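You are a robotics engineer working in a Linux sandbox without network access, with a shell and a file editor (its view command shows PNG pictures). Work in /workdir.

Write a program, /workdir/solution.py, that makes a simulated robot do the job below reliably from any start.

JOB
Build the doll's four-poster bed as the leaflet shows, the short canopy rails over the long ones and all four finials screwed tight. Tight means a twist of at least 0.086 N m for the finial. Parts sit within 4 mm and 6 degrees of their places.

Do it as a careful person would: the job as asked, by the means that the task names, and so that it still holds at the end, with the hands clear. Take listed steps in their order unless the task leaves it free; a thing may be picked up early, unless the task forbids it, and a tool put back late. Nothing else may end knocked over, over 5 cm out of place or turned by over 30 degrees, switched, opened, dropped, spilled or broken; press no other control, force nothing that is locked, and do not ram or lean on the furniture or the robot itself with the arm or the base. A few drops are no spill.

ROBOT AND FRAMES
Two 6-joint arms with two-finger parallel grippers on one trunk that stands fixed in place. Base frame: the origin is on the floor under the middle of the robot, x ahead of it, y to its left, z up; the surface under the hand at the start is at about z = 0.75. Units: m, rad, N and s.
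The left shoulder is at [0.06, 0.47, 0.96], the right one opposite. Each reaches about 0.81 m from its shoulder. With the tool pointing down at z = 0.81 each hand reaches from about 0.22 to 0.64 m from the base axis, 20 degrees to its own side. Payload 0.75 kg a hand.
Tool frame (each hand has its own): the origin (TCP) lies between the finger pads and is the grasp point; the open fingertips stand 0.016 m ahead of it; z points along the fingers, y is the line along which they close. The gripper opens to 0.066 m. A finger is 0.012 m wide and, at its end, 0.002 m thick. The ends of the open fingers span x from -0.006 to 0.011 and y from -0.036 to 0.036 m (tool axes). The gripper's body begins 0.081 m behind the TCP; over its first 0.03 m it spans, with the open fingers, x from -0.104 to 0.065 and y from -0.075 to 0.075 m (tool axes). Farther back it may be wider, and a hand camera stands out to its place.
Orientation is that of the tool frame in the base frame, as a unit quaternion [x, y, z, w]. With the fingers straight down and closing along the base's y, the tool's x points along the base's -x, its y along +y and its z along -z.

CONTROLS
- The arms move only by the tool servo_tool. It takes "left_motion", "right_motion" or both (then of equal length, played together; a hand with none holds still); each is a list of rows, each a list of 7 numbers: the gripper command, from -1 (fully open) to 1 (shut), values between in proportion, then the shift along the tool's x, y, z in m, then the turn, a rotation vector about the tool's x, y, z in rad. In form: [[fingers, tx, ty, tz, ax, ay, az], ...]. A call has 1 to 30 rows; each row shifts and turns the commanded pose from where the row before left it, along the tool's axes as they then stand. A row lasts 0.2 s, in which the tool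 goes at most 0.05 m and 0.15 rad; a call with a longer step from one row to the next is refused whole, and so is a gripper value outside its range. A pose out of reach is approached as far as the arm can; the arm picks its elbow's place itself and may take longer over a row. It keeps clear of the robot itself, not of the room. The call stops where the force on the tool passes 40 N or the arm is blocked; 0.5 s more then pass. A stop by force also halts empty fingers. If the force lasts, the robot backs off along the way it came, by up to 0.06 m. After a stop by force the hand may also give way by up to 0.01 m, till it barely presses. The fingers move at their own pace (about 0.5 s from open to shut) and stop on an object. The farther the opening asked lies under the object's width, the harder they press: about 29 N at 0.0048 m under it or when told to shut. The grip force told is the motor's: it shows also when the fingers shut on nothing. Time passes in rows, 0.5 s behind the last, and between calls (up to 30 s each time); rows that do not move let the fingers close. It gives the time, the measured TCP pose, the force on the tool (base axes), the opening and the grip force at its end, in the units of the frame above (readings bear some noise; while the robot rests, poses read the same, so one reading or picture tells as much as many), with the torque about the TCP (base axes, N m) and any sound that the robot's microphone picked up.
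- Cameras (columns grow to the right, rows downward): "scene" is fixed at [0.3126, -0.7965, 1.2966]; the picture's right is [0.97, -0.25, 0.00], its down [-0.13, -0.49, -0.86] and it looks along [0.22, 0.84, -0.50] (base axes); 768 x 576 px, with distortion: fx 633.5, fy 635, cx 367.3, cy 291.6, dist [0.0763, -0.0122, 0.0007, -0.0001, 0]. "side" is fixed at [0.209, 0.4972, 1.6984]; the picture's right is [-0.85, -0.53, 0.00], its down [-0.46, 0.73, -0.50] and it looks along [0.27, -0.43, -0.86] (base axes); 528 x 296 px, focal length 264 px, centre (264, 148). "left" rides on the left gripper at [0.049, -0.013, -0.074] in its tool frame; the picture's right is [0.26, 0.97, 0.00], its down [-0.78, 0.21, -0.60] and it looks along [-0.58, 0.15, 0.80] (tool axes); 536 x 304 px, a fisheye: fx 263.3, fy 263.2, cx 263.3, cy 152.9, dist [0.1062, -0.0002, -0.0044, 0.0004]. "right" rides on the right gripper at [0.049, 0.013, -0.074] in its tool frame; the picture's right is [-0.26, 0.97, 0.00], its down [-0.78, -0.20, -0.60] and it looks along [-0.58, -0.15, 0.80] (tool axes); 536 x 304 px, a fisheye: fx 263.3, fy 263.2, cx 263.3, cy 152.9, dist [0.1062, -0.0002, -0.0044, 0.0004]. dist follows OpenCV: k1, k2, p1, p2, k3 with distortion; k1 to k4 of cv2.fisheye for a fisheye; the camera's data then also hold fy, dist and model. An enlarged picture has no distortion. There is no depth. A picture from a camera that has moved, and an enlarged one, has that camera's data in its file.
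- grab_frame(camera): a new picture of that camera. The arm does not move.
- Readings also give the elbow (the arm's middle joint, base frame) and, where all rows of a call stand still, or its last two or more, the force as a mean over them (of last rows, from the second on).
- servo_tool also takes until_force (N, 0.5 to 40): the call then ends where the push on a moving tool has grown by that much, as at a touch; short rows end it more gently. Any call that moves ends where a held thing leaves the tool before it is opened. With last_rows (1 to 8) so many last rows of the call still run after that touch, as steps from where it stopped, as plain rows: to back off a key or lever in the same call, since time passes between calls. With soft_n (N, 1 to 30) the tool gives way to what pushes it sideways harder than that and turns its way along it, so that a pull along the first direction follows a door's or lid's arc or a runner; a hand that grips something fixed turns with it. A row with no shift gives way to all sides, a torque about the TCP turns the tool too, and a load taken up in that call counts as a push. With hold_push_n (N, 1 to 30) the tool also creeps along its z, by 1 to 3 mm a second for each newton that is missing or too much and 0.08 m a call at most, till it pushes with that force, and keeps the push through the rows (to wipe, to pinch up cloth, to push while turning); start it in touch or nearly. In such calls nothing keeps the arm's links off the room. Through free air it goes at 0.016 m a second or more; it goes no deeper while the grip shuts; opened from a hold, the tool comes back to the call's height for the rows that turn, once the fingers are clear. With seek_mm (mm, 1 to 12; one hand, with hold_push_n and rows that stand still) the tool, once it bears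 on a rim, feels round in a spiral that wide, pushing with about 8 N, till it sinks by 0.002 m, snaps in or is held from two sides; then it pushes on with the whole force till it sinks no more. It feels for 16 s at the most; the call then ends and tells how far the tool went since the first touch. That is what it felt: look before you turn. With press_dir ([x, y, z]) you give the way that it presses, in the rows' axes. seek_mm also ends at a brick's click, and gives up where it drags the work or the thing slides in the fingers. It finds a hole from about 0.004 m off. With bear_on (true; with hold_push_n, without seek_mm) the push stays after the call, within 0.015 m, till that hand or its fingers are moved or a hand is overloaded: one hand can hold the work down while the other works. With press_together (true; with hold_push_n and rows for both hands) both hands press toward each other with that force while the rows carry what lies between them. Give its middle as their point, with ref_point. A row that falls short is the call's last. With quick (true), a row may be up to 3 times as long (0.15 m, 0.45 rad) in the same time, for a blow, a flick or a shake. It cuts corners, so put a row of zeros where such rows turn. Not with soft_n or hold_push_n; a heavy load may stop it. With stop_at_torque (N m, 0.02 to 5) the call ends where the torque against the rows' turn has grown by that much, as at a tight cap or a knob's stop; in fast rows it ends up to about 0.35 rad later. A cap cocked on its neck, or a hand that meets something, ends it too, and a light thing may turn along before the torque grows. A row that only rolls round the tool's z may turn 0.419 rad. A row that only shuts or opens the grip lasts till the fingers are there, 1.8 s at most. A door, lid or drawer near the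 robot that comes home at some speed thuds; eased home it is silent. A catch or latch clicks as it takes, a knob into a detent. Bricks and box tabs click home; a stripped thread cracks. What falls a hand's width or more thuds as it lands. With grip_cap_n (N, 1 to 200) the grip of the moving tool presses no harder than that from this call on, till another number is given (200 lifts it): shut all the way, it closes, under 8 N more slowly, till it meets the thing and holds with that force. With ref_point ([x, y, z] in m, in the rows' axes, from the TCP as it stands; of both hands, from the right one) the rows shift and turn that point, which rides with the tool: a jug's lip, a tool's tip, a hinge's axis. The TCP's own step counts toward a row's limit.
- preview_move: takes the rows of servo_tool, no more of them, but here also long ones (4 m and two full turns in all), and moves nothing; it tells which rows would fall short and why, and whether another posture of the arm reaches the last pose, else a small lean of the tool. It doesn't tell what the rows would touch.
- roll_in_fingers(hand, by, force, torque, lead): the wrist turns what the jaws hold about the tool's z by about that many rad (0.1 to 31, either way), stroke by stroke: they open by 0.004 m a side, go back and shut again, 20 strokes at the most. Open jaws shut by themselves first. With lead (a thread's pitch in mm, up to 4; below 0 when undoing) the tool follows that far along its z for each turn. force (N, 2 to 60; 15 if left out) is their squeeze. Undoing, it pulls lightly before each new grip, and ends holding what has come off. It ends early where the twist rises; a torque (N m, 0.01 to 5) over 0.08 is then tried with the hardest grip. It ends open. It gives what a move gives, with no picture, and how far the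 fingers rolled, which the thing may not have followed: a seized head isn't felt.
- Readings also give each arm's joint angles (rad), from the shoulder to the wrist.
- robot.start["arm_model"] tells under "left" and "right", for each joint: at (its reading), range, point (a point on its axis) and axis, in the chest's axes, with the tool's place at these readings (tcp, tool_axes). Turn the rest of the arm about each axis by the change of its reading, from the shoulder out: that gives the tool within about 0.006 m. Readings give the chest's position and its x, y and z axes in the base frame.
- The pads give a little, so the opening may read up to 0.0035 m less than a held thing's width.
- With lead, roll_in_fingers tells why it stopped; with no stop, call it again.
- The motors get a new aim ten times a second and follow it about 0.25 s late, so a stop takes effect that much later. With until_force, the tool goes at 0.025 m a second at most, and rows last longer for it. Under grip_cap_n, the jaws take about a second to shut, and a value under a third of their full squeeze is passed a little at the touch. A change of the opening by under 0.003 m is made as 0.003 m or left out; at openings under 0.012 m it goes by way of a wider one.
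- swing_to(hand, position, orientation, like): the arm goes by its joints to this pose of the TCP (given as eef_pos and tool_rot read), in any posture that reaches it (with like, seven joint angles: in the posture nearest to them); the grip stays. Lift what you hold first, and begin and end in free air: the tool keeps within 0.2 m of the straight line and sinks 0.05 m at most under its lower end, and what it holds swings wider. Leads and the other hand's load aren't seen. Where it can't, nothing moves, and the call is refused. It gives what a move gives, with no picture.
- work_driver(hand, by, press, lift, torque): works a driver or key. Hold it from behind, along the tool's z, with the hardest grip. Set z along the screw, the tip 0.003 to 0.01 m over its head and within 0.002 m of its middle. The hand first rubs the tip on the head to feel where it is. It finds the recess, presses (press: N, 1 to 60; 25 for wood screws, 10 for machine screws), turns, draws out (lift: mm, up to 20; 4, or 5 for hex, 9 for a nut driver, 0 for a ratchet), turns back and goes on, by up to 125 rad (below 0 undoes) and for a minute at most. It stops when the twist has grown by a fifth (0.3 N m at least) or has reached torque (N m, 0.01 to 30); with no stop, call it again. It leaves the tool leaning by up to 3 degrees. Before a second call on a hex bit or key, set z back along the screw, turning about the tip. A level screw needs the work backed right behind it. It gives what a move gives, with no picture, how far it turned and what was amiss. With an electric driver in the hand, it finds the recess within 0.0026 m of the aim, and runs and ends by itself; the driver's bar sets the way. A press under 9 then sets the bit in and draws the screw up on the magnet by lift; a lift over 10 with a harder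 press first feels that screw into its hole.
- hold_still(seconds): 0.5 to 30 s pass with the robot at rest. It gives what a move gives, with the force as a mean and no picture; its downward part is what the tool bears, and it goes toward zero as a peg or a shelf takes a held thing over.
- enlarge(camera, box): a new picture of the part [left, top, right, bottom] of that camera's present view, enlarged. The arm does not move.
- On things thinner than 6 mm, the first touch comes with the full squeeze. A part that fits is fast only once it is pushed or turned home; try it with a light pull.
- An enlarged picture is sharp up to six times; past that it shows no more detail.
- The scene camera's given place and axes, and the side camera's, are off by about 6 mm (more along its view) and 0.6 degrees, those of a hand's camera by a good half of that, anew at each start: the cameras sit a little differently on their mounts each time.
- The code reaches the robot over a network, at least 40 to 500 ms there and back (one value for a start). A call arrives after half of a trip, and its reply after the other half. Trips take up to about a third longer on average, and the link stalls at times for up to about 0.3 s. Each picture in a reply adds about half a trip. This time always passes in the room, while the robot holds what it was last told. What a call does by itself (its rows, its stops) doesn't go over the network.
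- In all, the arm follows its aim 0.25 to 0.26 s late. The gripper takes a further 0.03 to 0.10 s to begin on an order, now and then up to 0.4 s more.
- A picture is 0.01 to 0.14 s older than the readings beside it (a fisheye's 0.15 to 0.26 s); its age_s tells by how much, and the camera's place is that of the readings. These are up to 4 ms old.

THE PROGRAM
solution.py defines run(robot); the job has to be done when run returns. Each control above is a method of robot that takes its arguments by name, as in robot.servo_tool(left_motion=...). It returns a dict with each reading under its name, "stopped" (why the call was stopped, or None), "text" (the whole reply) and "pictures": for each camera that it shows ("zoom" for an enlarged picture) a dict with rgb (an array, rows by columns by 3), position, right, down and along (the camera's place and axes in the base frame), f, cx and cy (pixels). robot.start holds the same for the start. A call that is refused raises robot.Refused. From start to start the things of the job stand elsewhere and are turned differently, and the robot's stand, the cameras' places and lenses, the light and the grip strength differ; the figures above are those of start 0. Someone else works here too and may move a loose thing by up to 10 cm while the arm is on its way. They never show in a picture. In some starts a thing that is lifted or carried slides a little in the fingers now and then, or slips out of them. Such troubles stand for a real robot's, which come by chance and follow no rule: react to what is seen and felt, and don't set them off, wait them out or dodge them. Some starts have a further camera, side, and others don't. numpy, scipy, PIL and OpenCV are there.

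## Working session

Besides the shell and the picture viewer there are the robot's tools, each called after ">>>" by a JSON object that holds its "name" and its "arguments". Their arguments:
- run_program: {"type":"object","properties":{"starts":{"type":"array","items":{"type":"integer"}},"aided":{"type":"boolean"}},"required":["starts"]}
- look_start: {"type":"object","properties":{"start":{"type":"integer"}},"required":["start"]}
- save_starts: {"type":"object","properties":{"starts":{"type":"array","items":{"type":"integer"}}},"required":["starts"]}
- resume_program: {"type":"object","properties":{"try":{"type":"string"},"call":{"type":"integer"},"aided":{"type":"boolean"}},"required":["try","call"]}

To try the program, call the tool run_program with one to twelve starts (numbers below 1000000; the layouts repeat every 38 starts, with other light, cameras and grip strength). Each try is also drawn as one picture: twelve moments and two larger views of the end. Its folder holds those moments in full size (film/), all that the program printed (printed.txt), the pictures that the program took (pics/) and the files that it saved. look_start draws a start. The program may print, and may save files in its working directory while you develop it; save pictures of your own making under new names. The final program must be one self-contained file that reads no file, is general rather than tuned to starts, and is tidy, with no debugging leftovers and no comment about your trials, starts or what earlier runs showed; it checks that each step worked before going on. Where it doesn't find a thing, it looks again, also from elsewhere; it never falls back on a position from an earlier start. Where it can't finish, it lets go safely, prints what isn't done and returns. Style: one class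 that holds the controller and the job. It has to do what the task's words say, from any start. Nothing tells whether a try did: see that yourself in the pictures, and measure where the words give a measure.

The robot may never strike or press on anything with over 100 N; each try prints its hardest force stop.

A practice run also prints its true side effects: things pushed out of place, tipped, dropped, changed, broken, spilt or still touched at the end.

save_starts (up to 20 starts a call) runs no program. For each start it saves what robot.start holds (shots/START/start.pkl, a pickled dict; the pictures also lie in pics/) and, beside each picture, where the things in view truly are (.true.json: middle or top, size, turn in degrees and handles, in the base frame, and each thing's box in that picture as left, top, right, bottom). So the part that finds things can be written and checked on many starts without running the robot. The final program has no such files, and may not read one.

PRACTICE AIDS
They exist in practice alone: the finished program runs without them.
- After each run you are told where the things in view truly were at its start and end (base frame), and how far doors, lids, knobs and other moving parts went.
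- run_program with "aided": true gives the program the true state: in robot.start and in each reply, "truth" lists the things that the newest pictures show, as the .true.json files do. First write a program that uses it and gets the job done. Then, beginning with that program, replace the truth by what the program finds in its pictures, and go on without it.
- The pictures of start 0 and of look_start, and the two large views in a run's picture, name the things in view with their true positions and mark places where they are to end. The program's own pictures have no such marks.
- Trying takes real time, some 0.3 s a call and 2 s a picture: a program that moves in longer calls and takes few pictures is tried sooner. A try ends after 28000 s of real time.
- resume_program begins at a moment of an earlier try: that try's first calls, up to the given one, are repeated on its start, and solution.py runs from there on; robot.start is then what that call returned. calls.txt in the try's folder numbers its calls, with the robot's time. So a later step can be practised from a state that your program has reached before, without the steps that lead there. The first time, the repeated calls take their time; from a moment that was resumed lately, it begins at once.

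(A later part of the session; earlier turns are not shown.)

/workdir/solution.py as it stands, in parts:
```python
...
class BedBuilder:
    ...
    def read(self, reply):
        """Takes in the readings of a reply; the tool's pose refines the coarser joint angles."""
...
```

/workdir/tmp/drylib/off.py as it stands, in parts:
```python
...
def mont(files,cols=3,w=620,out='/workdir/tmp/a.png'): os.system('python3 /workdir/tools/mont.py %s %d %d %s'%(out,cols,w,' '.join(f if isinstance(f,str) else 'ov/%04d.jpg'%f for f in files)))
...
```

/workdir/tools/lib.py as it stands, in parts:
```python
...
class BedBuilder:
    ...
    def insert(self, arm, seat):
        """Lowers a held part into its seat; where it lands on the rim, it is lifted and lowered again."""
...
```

>>> {"name": "run_program", "arguments": {"starts": [212,213,214,215,216,217,218,219,220,221,222,223]}}

```text
start 212: the program ran to its end; ended at 2448 s after 1270 calls; force stops 0; side effects: none; picture: runs/044_start212/film.png
truly, at the start (base frame, m): doll bed frame middle [0.525, -0.006, 0.78], turned -90.0 degrees; bed slat middle [0.319, 0.281, 0.771], turned -87.0 degrees; bed slat middle [0.377, 0.284, 0.771], turned -87.0 degrees; bed slat middle [0.435, 0.286, 0.771], turned -87.0 degrees; bed slat middle [0.493, 0.289, 0.771], turned -87.0 degrees; doll bed headboard middle [0.45, -0.26, 0.811], turned -90.0 degrees; doll bed footboard middle [0.45, -0.35, 0.793], turned -90.0 degrees; bedpost middle [0.585, -0.221, 0.853], turned -90.0 degrees; bedpost middle [0.585, -0.277, 0.853], turned -90.0 degrees; bedpost middle [0.585, -0.333, 0.853], turned -90.0 degrees; bedpost middle [0.585, -0.389, 0.853], turned -90.0 degrees; long canopy rail middle [0.317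, 0.0, 0.77], turned -90.0 degrees; short canopy rail middle [0.548, 0.292, 0.77], turned -87.0 degrees; long canopy rail middle [0.369, 0.0, 0.77], turned -90.0 degrees; short canopy rail middle [0.602, 0.294, 0.77], turned -87.0 degrees; finial middle [0.372, -0.171, 0.763], turned 81.0 degrees
truly, at the end (base frame, m): doll bed frame middle [0.526, -0.006, 0.78], turned -91.0 degrees; bed slat middle [0.527, 0.023, 0.805], turned 179.0 degrees; bed slat middle [0.528, 0.081, 0.805], turned -1.0 degrees; bed slat middle [0.526, -0.035, 0.805], turned -1.0 degrees; bed slat middle [0.525, -0.093, 0.805], turned 179.0 degrees; doll bed headboard middle [0.529, 0.129, 0.845], turned 89.0 degrees; doll bed footboard middle [0.524, -0.141, 0.827], turned -91.0 degrees; bedpost middle [0.449, 0.131, 0.887], turned -5.0 degrees; bedpost middle [0.444, -0.139, 0.887], turned -94.0 degrees; bedpost middle [0.604, -0.142, 0.887], turned -94.0 degrees; bedpost middle [0.609, 0.128, 0.887], turned -94.0 degrees; long canopy rail middle [0.447, -0.004, 0.962], turned -91.0 degrees; short canopy rail middle [0.523, -0.141, 0.97], turned 179.0 degrees; long canopy rail middle [0.606, -0.007, 0.962], turned -91.0 degrees; short canopy rail middle [0.529, 0.129, 0.97], turned -1.0 degrees; finial middle [0.444, -0.139, 0.987], turned 23.0 degrees

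start 213: the program ran to its end; ended at 2397 s after 1255 calls; force stops 0; side effects: none; picture: runs/044_start213/film.png
truly, at the start (base frame, m): doll bed frame middle [0.507, -0.037, 0.78], turned -86.0 degrees; bed slat middle [0.33, 0.267, 0.771], turned -95.0 degrees; bed slat middle [0.388, 0.262, 0.771], turned -95.0 degrees; bed slat middle [0.445, 0.256, 0.771], turned -95.0 degrees; bed slat middle [0.503, 0.251, 0.771], turned -95.0 degrees; doll bed headboard middle [0.452, -0.303, 0.811], turned -90.0 degrees; doll bed footboard middle [0.452, -0.393, 0.793], turned -90.0 degrees; bedpost middle [0.586, -0.263, 0.853], turned -90.0 degrees; bedpost middle [0.587, -0.319, 0.853], turned -90.0 degrees; bedpost middle [0.587, -0.375, 0.853], turned -90.0 degrees; bedpost middle [0.587, -0.431, 0.853], turned -90.0 degrees; long canopy rail middle [0.317, -0.05, 0.77], turned -90.0 degrees; short canopy rail middle [0.559, 0.246, 0.77], turned -95.0 degrees; long canopy rail middle [0.369, -0.05, 0.77], turned -90.0 degrees; short canopy rail middle [0.613, 0.241, 0.77], turned -95.0 degrees; finial middle [0.345, -0.247, 0.768], turned -98.0 degrees
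truly, at the end (base frame, m): doll bed frame middle [0.508, -0.038, 0.78], turned -86.0 degrees; bed slat middle [0.51, -0.067, 0.805], turned 4.0 degrees; bed slat middle [0.507, -0.009, 0.805], turned -176.0 degrees; bed slat middle [0.503, 0.049, 0.805], turned -176.0 degrees; bed slat middle [0.514, -0.124, 0.805], turned -176.0 degrees; doll bed headboard middle [0.5, 0.097, 0.845], turned 94.0 degrees; doll bed footboard middle [0.516, -0.173, 0.827], turned -86.0 degrees; bedpost middle [0.596, -0.168, 0.887], turned -88.0 degrees; bedpost middle [0.437, -0.177, 0.888], turned 1.0 degrees; bedpost middle [0.579, 0.102, 0.887], turned 2.0 degrees; bedpost middle [0.42, 0.092, 0.888], turned 1.0 degrees; long canopy rail middle [0.588, -0.033, 0.962], turned -86.0 degrees; short canopy rail middle [0.498, 0.096, 0.97], turned 4.0 degrees; long canopy rail middle [0.428, -0.043, 0.962], turned -86.0 degrees; short canopy rail middle [0.516, -0.173, 0.97], turned -177.0 degrees; finial middle [0.596, -0.167, 0.987], turned -113.0 degrees

start 214: the program ran to its end; ended at 2529 s after 1285 calls; force stops 0; side effects: none; picture: runs/044_start214/film.png
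truly, at the start (base frame, m): doll bed frame middle [0.52, -0.002, 0.78], turned -99.0 degrees; bed slat middle [0.324, 0.31, 0.771], turned -94.0 degrees; bed slat middle [0.382, 0.305, 0.771], turned -94.0 degrees; bed slat middle [0.44, 0.301, 0.771], turned -94.0 degrees; bed slat middle [0.498, 0.297, 0.771], turned -94.0 degrees; doll bed headboard middle [0.45, -0.26, 0.811], turned -90.0 degrees; doll bed footboard middle [0.45, -0.35, 0.793], turned -90.0 degrees; bedpost middle [0.585, -0.221, 0.853], turned -90.0 degrees; bedpost middle [0.585, -0.277, 0.853], turned -90.0 degrees; bedpost middle [0.585, -0.333, 0.853], turned -90.0 degrees; bedpost middle [0.585, -0.389, 0.853], turned -90.0 degrees; long canopy rail middle [0.312, 0.002, 0.77], turned -91.0 degrees; short canopy rail middle [0.554, 0.292, 0.77], turned -94.0 degrees; long canopy rail middle [0.364, 0.001, 0.77], turned -91.0 degrees; short canopy rail middle [0.608, 0.288, 0.77], turned -94.0 degrees; finial middle [0.29, -0.188, 0.76], turned -157.0 degrees
truly, at the end (base frame, m): doll bed frame middle [0.52, -0.001, 0.78], turned -101.0 degrees; bed slat middle [0.526, 0.028, 0.805], turned 169.0 degrees; bed slat middle [0.537, 0.085, 0.805], turned -11.0 degrees; bed slat middle [0.515, -0.029, 0.805], turned 169.0 degrees; bed slat middle [0.503, -0.086, 0.805], turned 169.0 degrees; doll bed headboard middle [0.546, 0.132, 0.845], turned 79.0 degrees; doll bed footboard middle [0.494, -0.133, 0.827], turned 79.0 degrees; bedpost middle [0.573, -0.149, 0.887], turned -104.0 degrees; bedpost middle [0.625, 0.116, 0.887], turned 76.0 degrees; bedpost middle [0.416, -0.118, 0.887], turned -13.0 degrees; bedpost middle [0.468, 0.147, 0.887], turned -103.0 degrees; long canopy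 rail middle [0.442, 0.014, 0.962], turned -101.0 degrees; short canopy rail middle [0.494, -0.133, 0.97], turned 169.0 degrees; long canopy rail middle [0.598, -0.015, 0.962], turned -101.0 degrees; short canopy rail middle [0.546, 0.132, 0.97], turned -11.0 degrees; finial middle [0.416, -0.118, 0.987], turned 100.0 degrees
Setback while trying to fit a footboard: the footboard has slid in the fingers
Setback while trying to fit a finial: the right arm fell short: stopped in row 1 (right hand): the held thing left the tool; the commanded pose is now the measured one

start 215: the program ran to its end; ended at 2718 s after 1315 calls; force stops 0; side effects: none; picture: runs/044_start215/film.png
truly, at the start (base frame, m): doll bed frame middle [0.544, 0.026, 0.78], turned 93.0 degrees; bed slat middle [0.329, 0.31, 0.771], turned -87.0 degrees; bed slat middle [0.387, 0.314, 0.771], turned -87.0 degrees; bed slat middle [0.445, 0.317, 0.771], turned -87.0 degrees; bed slat middle [0.503, 0.321, 0.771], turned -87.0 degrees; doll bed headboard middle [0.45, -0.26, 0.811], turned -90.0 degrees; doll bed footboard middle [0.45, -0.35, 0.793], turned -90.0 degrees; bedpost middle [0.585, -0.221, 0.853], turned -90.0 degrees; bedpost middle [0.585, -0.277, 0.853], turned -90.0 degrees; bedpost middle [0.585, -0.333, 0.853], turned -90.0 degrees; bedpost middle [0.585, -0.389, 0.853], turned -90.0 degrees; long canopy rail middle [0.313, -0.009, 0.77], turned -88.0 degrees; short canopy rail middle [0.559, 0.324, 0.77], turned -87.0 degrees; long canopy rail middle [0.365, -0.008, 0.77], turned -88.0 degrees; short canopy rail middle [0.613, 0.327, 0.77], turned -87.0 degrees; finial middle [0.372, -0.226, 0.768], turned 135.0 degrees
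truly, at the end (base frame, m): doll bed frame middle [0.543, 0.024, 0.78], turned 90.0 degrees; bed slat middle [0.543, 0.111, 0.805], turned 0.0 degrees; bed slat middle [0.543, 0.052, 0.805], turned 180.0 degrees; bed slat middle [0.542, -0.063, 0.805], turned 180.0 degrees; bed slat middle [0.543, -0.005, 0.805], turned 0.0 degrees; doll bed headboard middle [0.543, 0.159, 0.845], turned 90.0 degrees; doll bed footboard middle [0.542, -0.111, 0.827], turned -90.0 degrees; bedpost middle [0.622, -0.112, 0.888], turned -4.0 degrees; bedpost middle [0.462, -0.111, 0.888], turned -93.0 degrees; bedpost middle [0.624, 0.158, 0.888], turned 177.0 degrees; bedpost middle [0.463, 0.159, 0.888], turned -91.0 degrees; long canopy rail middle [0.462, 0.025, 0.962], turned -90.0 degrees; short canopy rail middle [0.543, -0.111, 0.97], turned 179.0 degrees; long canopy rail middle [0.622, 0.024, 0.962], turned -90.0 degrees; short canopy rail middle [0.543, 0.159, 0.97], turned 0.0 degrees; finial middle [0.622, -0.112, 0.987], turned -165.0 degrees

start 216: the program ran to its end; ended at 2920 s after 1180 calls; force stops 0; side effects: none; picture: runs/044_start216/film.png
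truly, at the start (base frame, m): doll bed frame middle [0.534, -0.032, 0.78], turned -90.0 degrees; bed slat middle [0.327, 0.28, 0.771], turned -97.0 degrees; bed slat middle [0.385, 0.274, 0.771], turned -97.0 degrees; bed slat middle [0.442, 0.267, 0.771], turned -97.0 degrees; bed slat middle [0.5, 0.261, 0.771], turned -97.0 degrees; doll bed headboard middle [0.45, -0.31, 0.811], turned -90.0 degrees; doll bed footboard middle [0.45, -0.4, 0.793], turned -90.0 degrees; bedpost middle [0.585, -0.271, 0.853], turned -90.0 degrees; bedpost middle [0.585, -0.327, 0.853], turned -90.0 degrees; bedpost middle [0.585, -0.383, 0.853], turned -90.0 degrees; bedpost middle [0.585, -0.439, 0.853], turned -90.0 degrees; long canopy rail middle [0.304, -0.049, 0.77], turned -87.0 degrees; short canopy rail middle [0.555, 0.254, 0.77], turned -97.0 degrees; long canopy rail middle [0.356, -0.047, 0.77], turned -87.0 degrees; short canopy rail middle [0.609, 0.248, 0.77], turned -97.0 degrees; finial middle [0.402, -0.221, 0.76], turned 92.0 degrees
truly, at the end (base frame, m): doll bed frame middle [0.533, -0.034, 0.78], turned -92.0 degrees; bed slat middle [0.534, -0.005, 0.805], turned 178.0 degrees; bed slat middle [0.531, -0.121, 0.805], turned 178.0 degrees; bed slat middle [0.535, 0.052, 0.805], turned 178.0 degrees; bed slat middle [0.532, -0.063, 0.805], turned 178.0 degrees; doll bed headboard middle [0.537, 0.1, 0.845], turned 88.0 degrees; doll bed footboard middle [0.529, -0.169, 0.827], turned -92.0 degrees; bedpost middle [0.457, 0.103, 0.887], turned -4.0 degrees; bedpost middle [0.449, -0.167, 0.887], turned -4.0 degrees; bedpost middle [0.617, 0.098, 0.887], turned -5.0 degrees; bedpost middle [0.609, -0.171, 0.887], turned -95.0 degrees; long canopy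 rail middle [0.612, -0.036, 0.962], turned -91.0 degrees; short canopy rail middle [0.529, -0.169, 0.97], turned 178.0 degrees; long canopy rail middle [0.453, -0.031, 0.962], turned -92.0 degrees; short canopy rail middle [0.536, 0.101, 0.97], turned -2.0 degrees; finial middle [0.609, -0.171, 0.987], turned -49.0 degrees

start 217: the program ran to its end; ended at 2826 s after 1178 calls; force stops 0; side effects: none; picture: runs/044_start217/film.png
truly, at the start (base frame, m): doll bed frame middle [0.527, -0.083, 0.78], turned -88.0 degrees; bed slat middle [0.326, 0.231, 0.771], turned -94.0 degrees; bed slat middle [0.383, 0.226, 0.771], turned -94.0 degrees; bed slat middle [0.441, 0.222, 0.771], turned -94.0 degrees; bed slat middle [0.499, 0.218, 0.771], turned -94.0 degrees; doll bed headboard middle [0.45, -0.36, 0.811], turned -90.0 degrees; doll bed footboard middle [0.45, -0.45, 0.793], turned -90.0 degrees; bedpost middle [0.585, -0.321, 0.853], turned -90.0 degrees; bedpost middle [0.585, -0.377, 0.853], turned -90.0 degrees; bedpost middle [0.585, -0.433, 0.853], turned -90.0 degrees; bedpost middle [0.585, -0.489, 0.853], turned -90.0 degrees; long canopy rail middle [0.312, -0.114, 0.77], turned -89.0 degrees; short canopy rail middle [0.555, 0.213, 0.77], turned -94.0 degrees; long canopy rail middle [0.364, -0.113, 0.77], turned -89.0 degrees; short canopy rail middle [0.609, 0.209, 0.77], turned -94.0 degrees; finial middle [0.421, -0.275, 0.76], turned -64.0 degrees
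truly, at the end (base frame, m): doll bed frame middle [0.532, -0.088, 0.78], turned -89.0 degrees; bed slat middle [0.533, -0.116, 0.805], turned 1.0 degrees; bed slat middle [0.531, 0.0, 0.805], turned -179.0 degrees; bed slat middle [0.532, -0.058, 0.805], turned -179.0 degrees; bed slat middle [0.534, -0.174, 0.805], turned -179.0 degrees; doll bed headboard middle [0.531, 0.047, 0.845], turned 91.0 degrees; doll bed footboard middle [0.534, -0.222, 0.827], turned -89.0 degrees; bedpost middle [0.454, -0.223, 0.888], turned -3.0 degrees; bedpost middle [0.614, -0.222, 0.887], turned -92.0 degrees; bedpost middle [0.451, 0.046, 0.888], turned -91.0 degrees; bedpost middle [0.611, 0.048, 0.887], turned -90.0 degrees; long canopy rail middle [0.613, -0.087, 0.962], turned -89.0 degrees; short canopy rail middle [0.533, -0.222, 0.97], turned -179.0 degrees; long canopy rail middle [0.452, -0.088, 0.962], turned -90.0 degrees; short canopy rail middle [0.53, 0.047, 0.97], turned 1.0 degrees; finial middle [0.454, -0.223, 0.987], turned 147.0 degrees
Setback while trying to fit a finial: the right arm fell short: stopped in row 6 (right hand): the held thing left the tool; the commanded pose is now the measured one

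start 218: the program ran to its end; ended at 2810 s after 1363 calls; force stops 0; side effects: none; picture: runs/044_start218/film.png
truly, at the start (base frame, m): doll bed frame middle [0.57, -0.102, 0.78], turned 89.0 degrees; bed slat middle [0.369, 0.244, 0.771], turned -98.0 degrees; bed slat middle [0.426, 0.236, 0.771], turned -98.0 degrees; bed slat middle [0.484, 0.228, 0.771], turned -98.0 degrees; bed slat middle [0.541, 0.221, 0.771], turned -98.0 degrees; doll bed headboard middle [0.5, -0.36, 0.811], turned -90.0 degrees; doll bed footboard middle [0.5, -0.45, 0.793], turned -90.0 degrees; bedpost middle [0.635, -0.321, 0.853], turned -90.0 degrees; bedpost middle [0.635, -0.377, 0.853], turned -90.0 degrees; bedpost middle [0.635, -0.433, 0.853], turned -90.0 degrees; bedpost middle [0.635, -0.489, 0.853], turned -90.0 degrees; long canopy rail middle [0.363, -0.101, 0.77], turned -88.0 degrees; short canopy rail middle [0.597, 0.213, 0.77], turned -98.0 degrees; long canopy rail middle [0.415, -0.1, 0.77], turned -88.0 degrees; short canopy rail middle [0.65, 0.206, 0.77], turned -98.0 degrees; finial middle [0.428, -0.31, 0.768], turned 33.0 degrees
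truly, at the end (base frame, m): doll bed frame middle [0.571, -0.103, 0.78], turned 89.0 degrees; bed slat middle [0.571, -0.131, 0.805], turned 179.0 degrees; bed slat middle [0.573, -0.015, 0.805], turned -1.0 degrees; bed slat middle [0.572, -0.073, 0.805], turned 179.0 degrees; bed slat middle [0.569, -0.19, 0.805], turned 179.0 degrees; doll bed headboard middle [0.574, 0.032, 0.845], turned 89.0 degrees; doll bed footboard middle [0.569, -0.237, 0.827], turned -91.0 degrees; bedpost middle [0.494, 0.034, 0.887], turned -4.0 degrees; bedpost middle [0.65, -0.239, 0.888], turned -3.0 degrees; bedpost middle [0.489, -0.236, 0.888], turned -3.0 degrees; bedpost middle [0.653, 0.031, 0.887], turned -93.0 degrees; long canopy rail middle [0.651, -0.103, 0.962], turned 89.0 degrees; short canopy rail middle [0.574, 0.033, 0.97], turned -1.0 degrees; long canopy rail middle [0.492, -0.101, 0.962], turned -91.0 degrees; short canopy rail middle [0.569, -0.237, 0.97], turned 179.0 degrees; finial middle [0.494, 0.034, 0.987], turned 143.0 degrees

start 219: the program ran to its end; ended at 2466 s after 1243 calls; force stops 0; side effects: none; picture: runs/044_start219/film.png
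truly, at the start (base frame, m): doll bed frame middle [0.51, -0.052, 0.78], turned -84.0 degrees; bed slat middle [0.316, 0.233, 0.771], turned -85.0 degrees; bed slat middle [0.374, 0.237, 0.771], turned -85.0 degrees; bed slat middle [0.432, 0.242, 0.771], turned -85.0 degrees; bed slat middle [0.49, 0.247, 0.771], turned -85.0 degrees; doll bed headboard middle [0.449, -0.305, 0.811], turned -91.0 degrees; doll bed footboard middle [0.448, -0.395, 0.793], turned -91.0 degrees; bedpost middle [0.585, -0.267, 0.853], turned -91.0 degrees; bedpost middle [0.584, -0.323, 0.853], turned -91.0 degrees; bedpost middle [0.584, -0.379, 0.853], turned -91.0 degrees; bedpost middle [0.583, -0.435, 0.853], turned -91.0 degrees; long canopy rail middle [0.317, -0.05, 0.77], turned -90.0 degrees; short canopy rail middle [0.546, 0.251, 0.77], turned -85.0 degrees; long canopy rail middle [0.369, -0.05, 0.77], turned -90.0 degrees; short canopy rail middle [0.599, 0.256, 0.77], turned -85.0 degrees; finial middle [0.335, -0.264, 0.771], turned -91.0 degrees
truly, at the end (base frame, m): doll bed frame middle [0.511, -0.05, 0.78], turned -85.0 degrees; bed slat middle [0.504, 0.036, 0.805], turned -175.0 degrees; bed slat middle [0.509, -0.022, 0.805], turned 5.0 degrees; bed slat middle [0.518, -0.137, 0.805], turned -176.0 degrees; bed slat middle [0.514, -0.079, 0.805], turned -175.0 degrees; doll bed headboard middle [0.5, 0.084, 0.845], turned 95.0 degrees; doll bed footboard middle [0.522, -0.185, 0.827], turned -85.0 degrees; bedpost middle [0.601, -0.179, 0.887], turned 3.0 degrees; bedpost middle [0.442, -0.191, 0.887], turned 2.0 degrees; bedpost middle [0.42, 0.078, 0.887], turned -88.0 degrees; bedpost middle [0.58, 0.09, 0.887], turned -87.0 degrees; long canopy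 rail middle [0.591, -0.044, 0.962], turned -86.0 degrees; short canopy rail middle [0.523, -0.185, 0.97], turned -176.0 degrees; long canopy rail middle [0.432, -0.057, 0.962], turned 95.0 degrees; short canopy rail middle [0.501, 0.084, 0.97], turned 5.0 degrees; finial middle [0.42, 0.078, 0.987], turned 83.0 degrees
Setback while trying to fit a long rail: the right arm fell short: stopped in row 6 (right hand): the held thing left the tool; the commanded pose is now the measured one

start 220: the program ran to its end; ended at 2633 s after 1210 calls; force stops 0; side effects: none; picture: runs/044_start220/film.png
truly, at the start (base frame, m): doll bed frame middle [0.511, 0.06, 0.78], turned -88.0 degrees; bed slat middle [0.323, 0.365, 0.771], turned -92.0 degrees; bed slat middle [0.381, 0.363, 0.771], turned -92.0 degrees; bed slat middle [0.439, 0.362, 0.771], turned -92.0 degrees; bed slat middle [0.497, 0.36, 0.771], turned -92.0 degrees; doll bed headboard middle [0.45, -0.21, 0.811], turned -90.0 degrees; doll bed footboard middle [0.45, -0.3, 0.793], turned -90.0 degrees; bedpost middle [0.585, -0.171, 0.853], turned -90.0 degrees; bedpost middle [0.585, -0.227, 0.853], turned -90.0 degrees; bedpost middle [0.585, -0.283, 0.853], turned -90.0 degrees; bedpost middle [0.585, -0.339, 0.853], turned -90.0 degrees; long canopy rail middle [0.316, 0.066, 0.77], turned -87.0 degrees; short canopy rail middle [0.553, 0.359, 0.77], turned -92.0 degrees; long canopy rail middle [0.368, 0.068, 0.77], turned -87.0 degrees; short canopy rail middle [0.607, 0.357, 0.77], turned -92.0 degrees; finial middle [0.331, -0.154, 0.768], turned 50.0 degrees
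truly, at the end (base frame, m): doll bed frame middle [0.51, 0.054, 0.78], turned -91.0 degrees; bed slat middle [0.509, 0.025, 0.805], turned 179.0 degrees; bed slat middle [0.512, 0.142, 0.805], turned -1.0 degrees; bed slat middle [0.511, 0.083, 0.805], turned -1.0 degrees; bed slat middle [0.508, -0.033, 0.805], turned 179.0 degrees; doll bed headboard middle [0.513, 0.189, 0.845], turned 89.0 degrees; doll bed footboard middle [0.507, -0.081, 0.827], turned -91.0 degrees; bedpost middle [0.592, 0.187, 0.887], turned -2.0 degrees; bedpost middle [0.426, -0.079, 0.887], turned -92.0 degrees; bedpost middle [0.587, -0.082, 0.887], turned -94.0 degrees; bedpost middle [0.432, 0.191, 0.887], turned -92.0 degrees; long canopy rail middle [0.59, 0.053, 0.962], turned -91.0 degrees; short canopy rail middle [0.512, 0.189, 0.97], turned -2.0 degrees; long canopy rail middle [0.43, 0.056, 0.962], turned -91.0 degrees; short canopy rail middle [0.506, -0.081, 0.97], turned 178.0 degrees; finial middle [0.592, 0.187, 0.987], turned 121.0 degrees
Setback while trying to fit a finial: the finial is not where it was

start 221: the program ran to its end; ended at 2385 s after 1177 calls; force stops 0; side effects: none; picture: runs/044_start221/film.png
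truly, at the start (base frame, m): doll bed frame middle [0.533, -0.067, 0.78], turned -85.0 degrees; bed slat middle [0.321, 0.269, 0.771], turned -90.0 degrees; bed slat middle [0.379, 0.269, 0.771], turned -90.0 degrees; bed slat middle [0.437, 0.269, 0.771], turned -90.0 degrees; bed slat middle [0.495, 0.269, 0.771], turned -90.0 degrees; doll bed headboard middle [0.45, -0.31, 0.811], turned -90.0 degrees; doll bed footboard middle [0.45, -0.4, 0.793], turned -90.0 degrees; bedpost middle [0.585, -0.271, 0.853], turned -90.0 degrees; bedpost middle [0.585, -0.327, 0.853], turned -90.0 degrees; bedpost middle [0.585, -0.383, 0.853], turned -90.0 degrees; bedpost middle [0.585, -0.439, 0.853], turned -90.0 degrees; long canopy rail middle [0.318, -0.06, 0.77], turned -87.0 degrees; short canopy rail middle [0.551, 0.269, 0.77], turned -90.0 degrees; long canopy rail middle [0.37, -0.057, 0.77], turned -87.0 degrees; short canopy rail middle [0.605, 0.269, 0.77], turned -90.0 degrees; finial middle [0.335, -0.271, 0.771], turned -90.0 degrees
truly, at the end (base frame, m): doll bed frame middle [0.539, -0.068, 0.78], turned -85.0 degrees; bed slat middle [0.542, -0.096, 0.805], turned 5.0 degrees; bed slat middle [0.531, 0.019, 0.805], turned -175.0 degrees; bed slat middle [0.536, -0.038, 0.805], turned 5.0 degrees; bed slat middle [0.547, -0.154, 0.805], turned -175.0 degrees; doll bed headboard middle [0.526, 0.067, 0.845], turned 95.0 degrees; doll bed footboard middle [0.551, -0.202, 0.827], turned -85.0 degrees; bedpost middle [0.472, -0.209, 0.887], turned -176.0 degrees; bedpost middle [0.631, -0.194, 0.887], turned -175.0 degrees; bedpost middle [0.446, 0.059, 0.887], turned -86.0 degrees; bedpost middle [0.606, 0.074, 0.887], turned -87.0 degrees; long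 canopy rail middle [0.459, -0.075, 0.962], turned -85.0 degrees; short canopy rail middle [0.525, 0.067, 0.97], turned 6.0 degrees; long canopy rail middle [0.619, -0.059, 0.962], turned -85.0 degrees; short canopy rail middle [0.552, -0.202, 0.97], turned -175.0 degrees; finial middle [0.446, 0.059, 0.987], turned -4.0 degrees

start 222: the program ran to its end; ended at 2606 s after 1235 calls; force stops 0; side effects: none; picture: runs/044_start222/film.png
truly, at the start (base frame, m): doll bed frame middle [0.511, -0.02, 0.78], turned -89.0 degrees; bed slat middle [0.33, 0.263, 0.771], turned -91.0 degrees; bed slat middle [0.388, 0.261, 0.771], turned -91.0 degrees; bed slat middle [0.446, 0.26, 0.771], turned -91.0 degrees; bed slat middle [0.504, 0.259, 0.771], turned -91.0 degrees; doll bed headboard middle [0.45, -0.31, 0.811], turned -90.0 degrees; doll bed footboard middle [0.45, -0.4, 0.793], turned -90.0 degrees; bedpost middle [0.585, -0.271, 0.853], turned -90.0 degrees; bedpost middle [0.585, -0.327, 0.853], turned -90.0 degrees; bedpost middle [0.585, -0.383, 0.853], turned -90.0 degrees; bedpost middle [0.585, -0.439, 0.853], turned -90.0 degrees; long canopy rail middle [0.318, -0.057, 0.77], turned -93.0 degrees; short canopy rail middle [0.56, 0.257, 0.77], turned -91.0 degrees; long canopy rail middle [0.37, -0.06, 0.77], turned -93.0 degrees; short canopy rail middle [0.614, 0.256, 0.77], turned -91.0 degrees; finial middle [0.365, -0.255, 0.768], turned -11.0 degrees
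truly, at the end (base frame, m): doll bed frame middle [0.512, -0.022, 0.78], turned -90.0 degrees; bed slat middle [0.512, 0.006, 0.805], turned 180.0 degrees; bed slat middle [0.511, -0.109, 0.805], turned 180.0 degrees; bed slat middle [0.512, 0.064, 0.805], turned 0.0 degrees; bed slat middle [0.512, -0.051, 0.805], turned 180.0 degrees; doll bed headboard middle [0.512, 0.113, 0.845], turned 90.0 degrees; doll bed footboard middle [0.511, -0.157, 0.827], turned -90.0 degrees; bedpost middle [0.591, -0.158, 0.887], turned -3.0 degrees; bedpost middle [0.431, -0.157, 0.888], turned -2.0 degrees; bedpost middle [0.432, 0.113, 0.888], turned -93.0 degrees; bedpost middle [0.592, 0.112, 0.888], turned -93.0 degrees; long canopy rail middle [0.591, -0.022, 0.962], turned -90.0 degrees; short canopy rail middle [0.512, 0.113, 0.97], turned 0.0 degrees; long canopy rail middle [0.432, -0.022, 0.962], turned -90.0 degrees; short canopy rail middle [0.511, -0.157, 0.97], turned 179.0 degrees; finial middle [0.592, 0.112, 0.987], turned 90.0 degrees

start 223: the program ran to its end; ended at 2749 s after 1202 calls; force stops 0; side effects: none; picture: runs/044_start223/film.png
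truly, at the start (base frame, m): doll bed frame middle [0.531, -0.042, 0.78], turned -92.0 degrees; bed slat middle [0.325, 0.238, 0.771], turned -89.0 degrees; bed slat middle [0.383, 0.239, 0.771], turned -89.0 degrees; bed slat middle [0.441, 0.24, 0.771], turned -89.0 degrees; bed slat middle [0.499, 0.241, 0.771], turned -89.0 degrees; doll bed headboard middle [0.45, -0.31, 0.811], turned -90.0 degrees; doll bed footboard middle [0.45, -0.4, 0.793], turned -90.0 degrees; bedpost middle [0.585, -0.271, 0.853], turned -90.0 degrees; bedpost middle [0.585, -0.327, 0.853], turned -90.0 degrees; bedpost middle [0.585, -0.383, 0.853], turned -90.0 degrees; bedpost middle [0.585, -0.439, 0.853], turned -90.0 degrees; long canopy rail middle [0.307, -0.056, 0.77], turned -92.0 degrees; short canopy rail middle [0.555, 0.242, 0.77], turned -89.0 degrees; long canopy rail middle [0.359, -0.058, 0.77], turned -92.0 degrees; short canopy rail middle [0.609, 0.242, 0.77], turned -89.0 degrees; finial middle [0.422, -0.23, 0.76], turned 39.0 degrees
truly, at the end (base frame, m): doll bed frame middle [0.53, -0.049, 0.78], turned -94.0 degrees; bed slat middle [0.529, -0.078, 0.805], turned -4.0 degrees; bed slat middle [0.537, 0.038, 0.805], turned 176.0 degrees; bed slat middle [0.524, -0.135, 0.805], turned 176.0 degrees; bed slat middle [0.533, -0.02, 0.805], turned -4.0 degrees; doll bed headboard middle [0.541, 0.086, 0.845], turned 86.0 degrees; doll bed footboard middle [0.52, -0.183, 0.827], turned -94.0 degrees; bedpost middle [0.6, -0.19, 0.888], turned -7.0 degrees; bedpost middle [0.621, 0.08, 0.887], turned 173.0 degrees; bedpost middle [0.44, -0.177, 0.888], turned -97.0 degrees; bedpost middle [0.461, 0.092, 0.887], turned -97.0 degrees; long canopy rail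 middle [0.451, -0.042, 0.962], turned -95.0 degrees; short canopy rail middle [0.519, -0.184, 0.97], turned 175.0 degrees; long canopy rail middle [0.61, -0.054, 0.962], turned -94.0 degrees; short canopy rail middle [0.54, 0.086, 0.97], turned -4.0 degrees; finial middle [0.44, -0.177, 0.987], turned -105.0 degrees
```

```bash
cd /workdir; python - <<'EOF'
import glob,re,cv2,sys
sys.path.insert(0,'/workdir/tools'); from mont import mont
ims=[]
for s in range(212,224):
    fs=sorted(glob.glob(f'/workdir/runs/044_start{s}/pics/*zoom.png'),key=lambda f:int(re.findall(r'(\d+)_zoom',f)[0]))
    im=cv2.imread(fs[-1]); cv2.putText(im,str(s),(5,32),0,1.2,(0,255,255),2); ims.append(im)
mont(ims,'/workdir/tmp/a.png',4,420)
EOF
```

```text
(no output)
```

View /workdir/tmp/a.png

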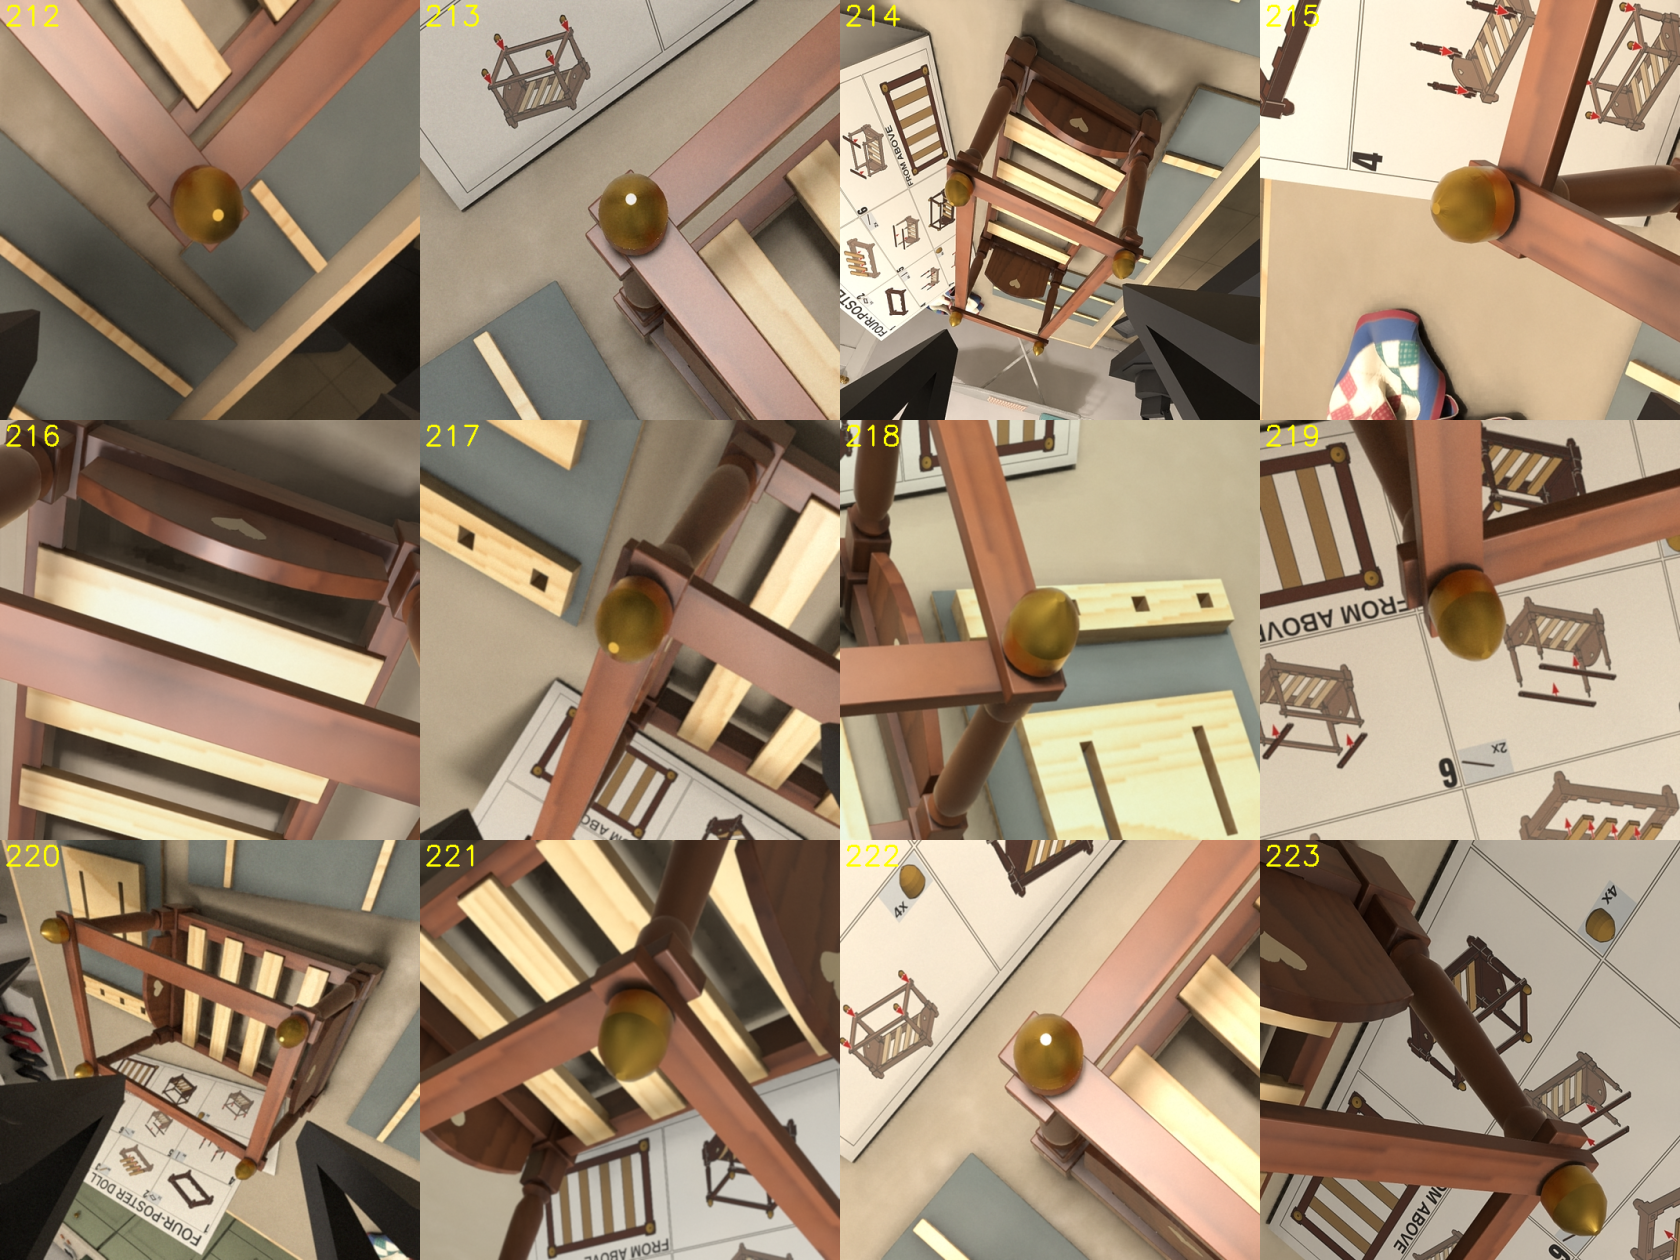

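View /workdir/runs/044_start214/film.png

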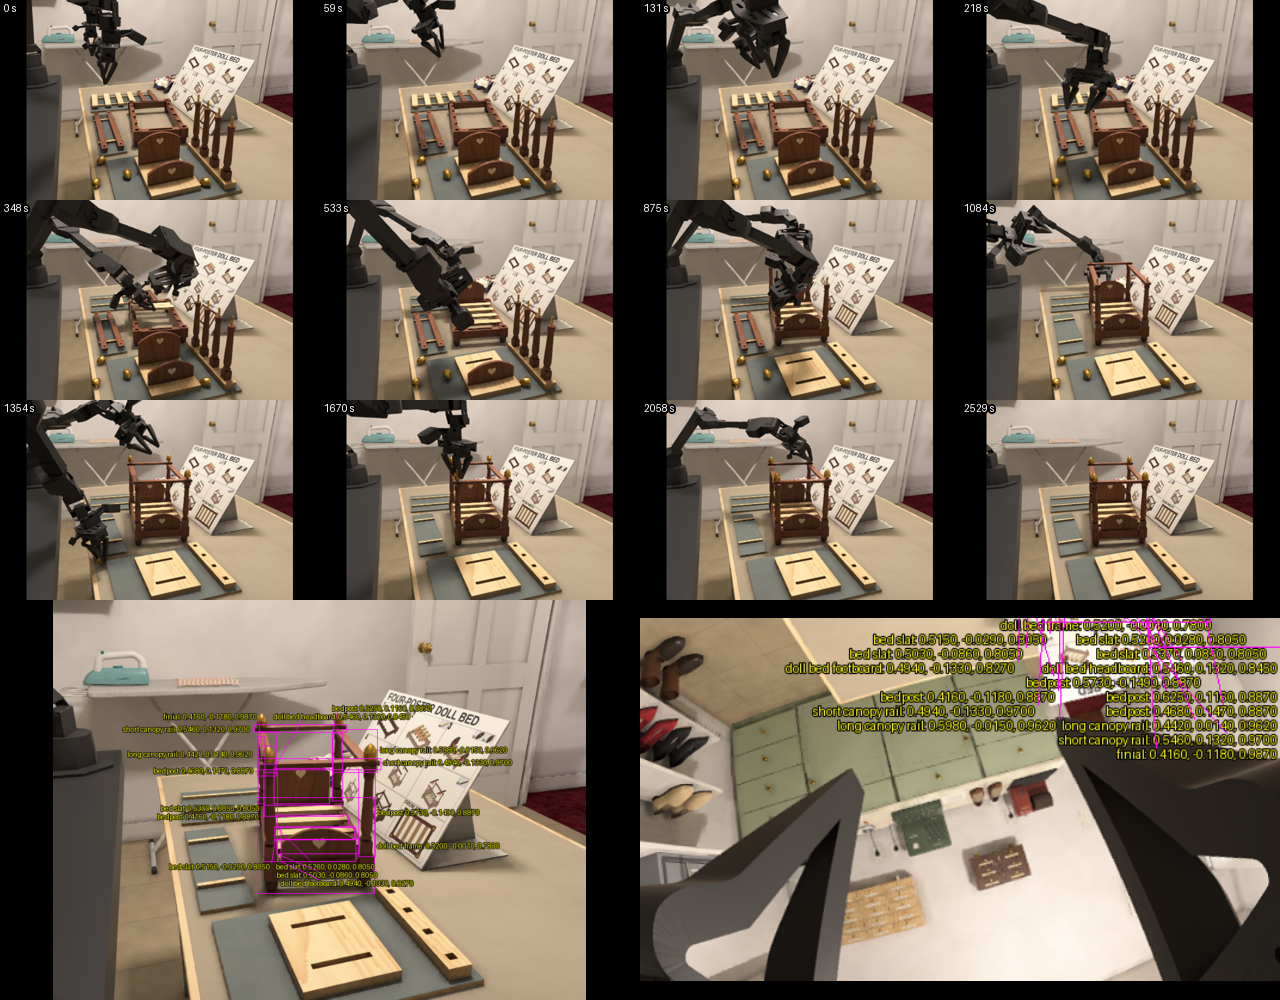

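```bash
cd /workdir && rm -rf runs/044_start*/pics && cmp solution.py keep/final_v13.py && python - <<'EOF'
import ast,re,collections
src=open('/workdir/solution.py').read(); tree=ast.parse(src)
words=collections.Counter(re.findall(r'[A-Za-z_]\w*',src))
names=[n.name for n in ast.walk(tree) if isinstance(n,(ast.FunctionDef,ast.ClassDef))]
names+=[t.id for n in tree.body if isinstance(n,ast.Assign) for t in ast.walk(n) if isinstance(t,ast.Name) and isinstance(t.ctx,ast.Store)]
names+=[(a.asname or a.name) for n in tree.body if isinstance(n,(ast.Import,ast.ImportFrom)) for a in n.names]
print('unused:',[n for n in names if words[n]<2]); print('classes:',[n.name for n in ast.walk(tree) if isinstance(n,ast.ClassDef)])
EOF
grep -n -i "print(\|open(\|truth\|sleep\|debug\|todo\|imwrite\|pickle\|trial\|earlier run" solution.py | cut -c1-140; sed -n 1,22p solution.py; tail -5 solution.py
```

```text
unused: ['__init__']
classes: ['BedBuilder']
1165:        return least_squares(lambda trial: twist(inv(tool) @ self.tool_at(arm, trial)) * np.repeat((1000, 150), 3),
1248:            trial, tool = way.copy(), shift(*self.random.normal(0, 0.025, 3)) @ self.tool_at(arm, pulled)
1249:            trial[k] = np.clip(self.reach(arm, tool), *EASY_RANGE)
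1250:            if checks < 50 and risk(trial) < 0.99 * least:
1252:                if is_clear(trial[k - 1], trial[k]) and is_clear(trial[k], trial[k + 1]):
1253:                    way, least = trial, risk(trial)
2049:    def is_open(self, sort, seat):
2137:                + [(f'fit a {step[0].name}', self.install, step) for step in STEPS if self.is_open(*step)]
2158:            print('Not done:', '; '.join(words for words, _, _ in tasks))
2164:            print(f'Setback while trying to {words}: {trouble}')
"""Builds the doll's four-poster bed with two arms.

The kit is found by fitting its shapes to the pictures of the hand cameras. Each part is carried over its seat,
lined up while the other hand's camera watches, lowered and seen to sit. Last, the finials are turned till they
bear the twist that is asked for.
"""
import itertools
from types import SimpleNamespace as Record

import cv2
import numpy as np
from scipy.linalg import block_diag
from scipy.optimize import least_squares
from scipy.spatial import ConvexHull
from scipy.spatial.distance import cdist
from scipy.spatial.transform import Rotation

MM = 0.001
EX, EY, EZ = np.eye(3)


# ---------------------------------------------------------------- rigid motions
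        return True


def run(robot):
    BedBuilder(robot).build()
```

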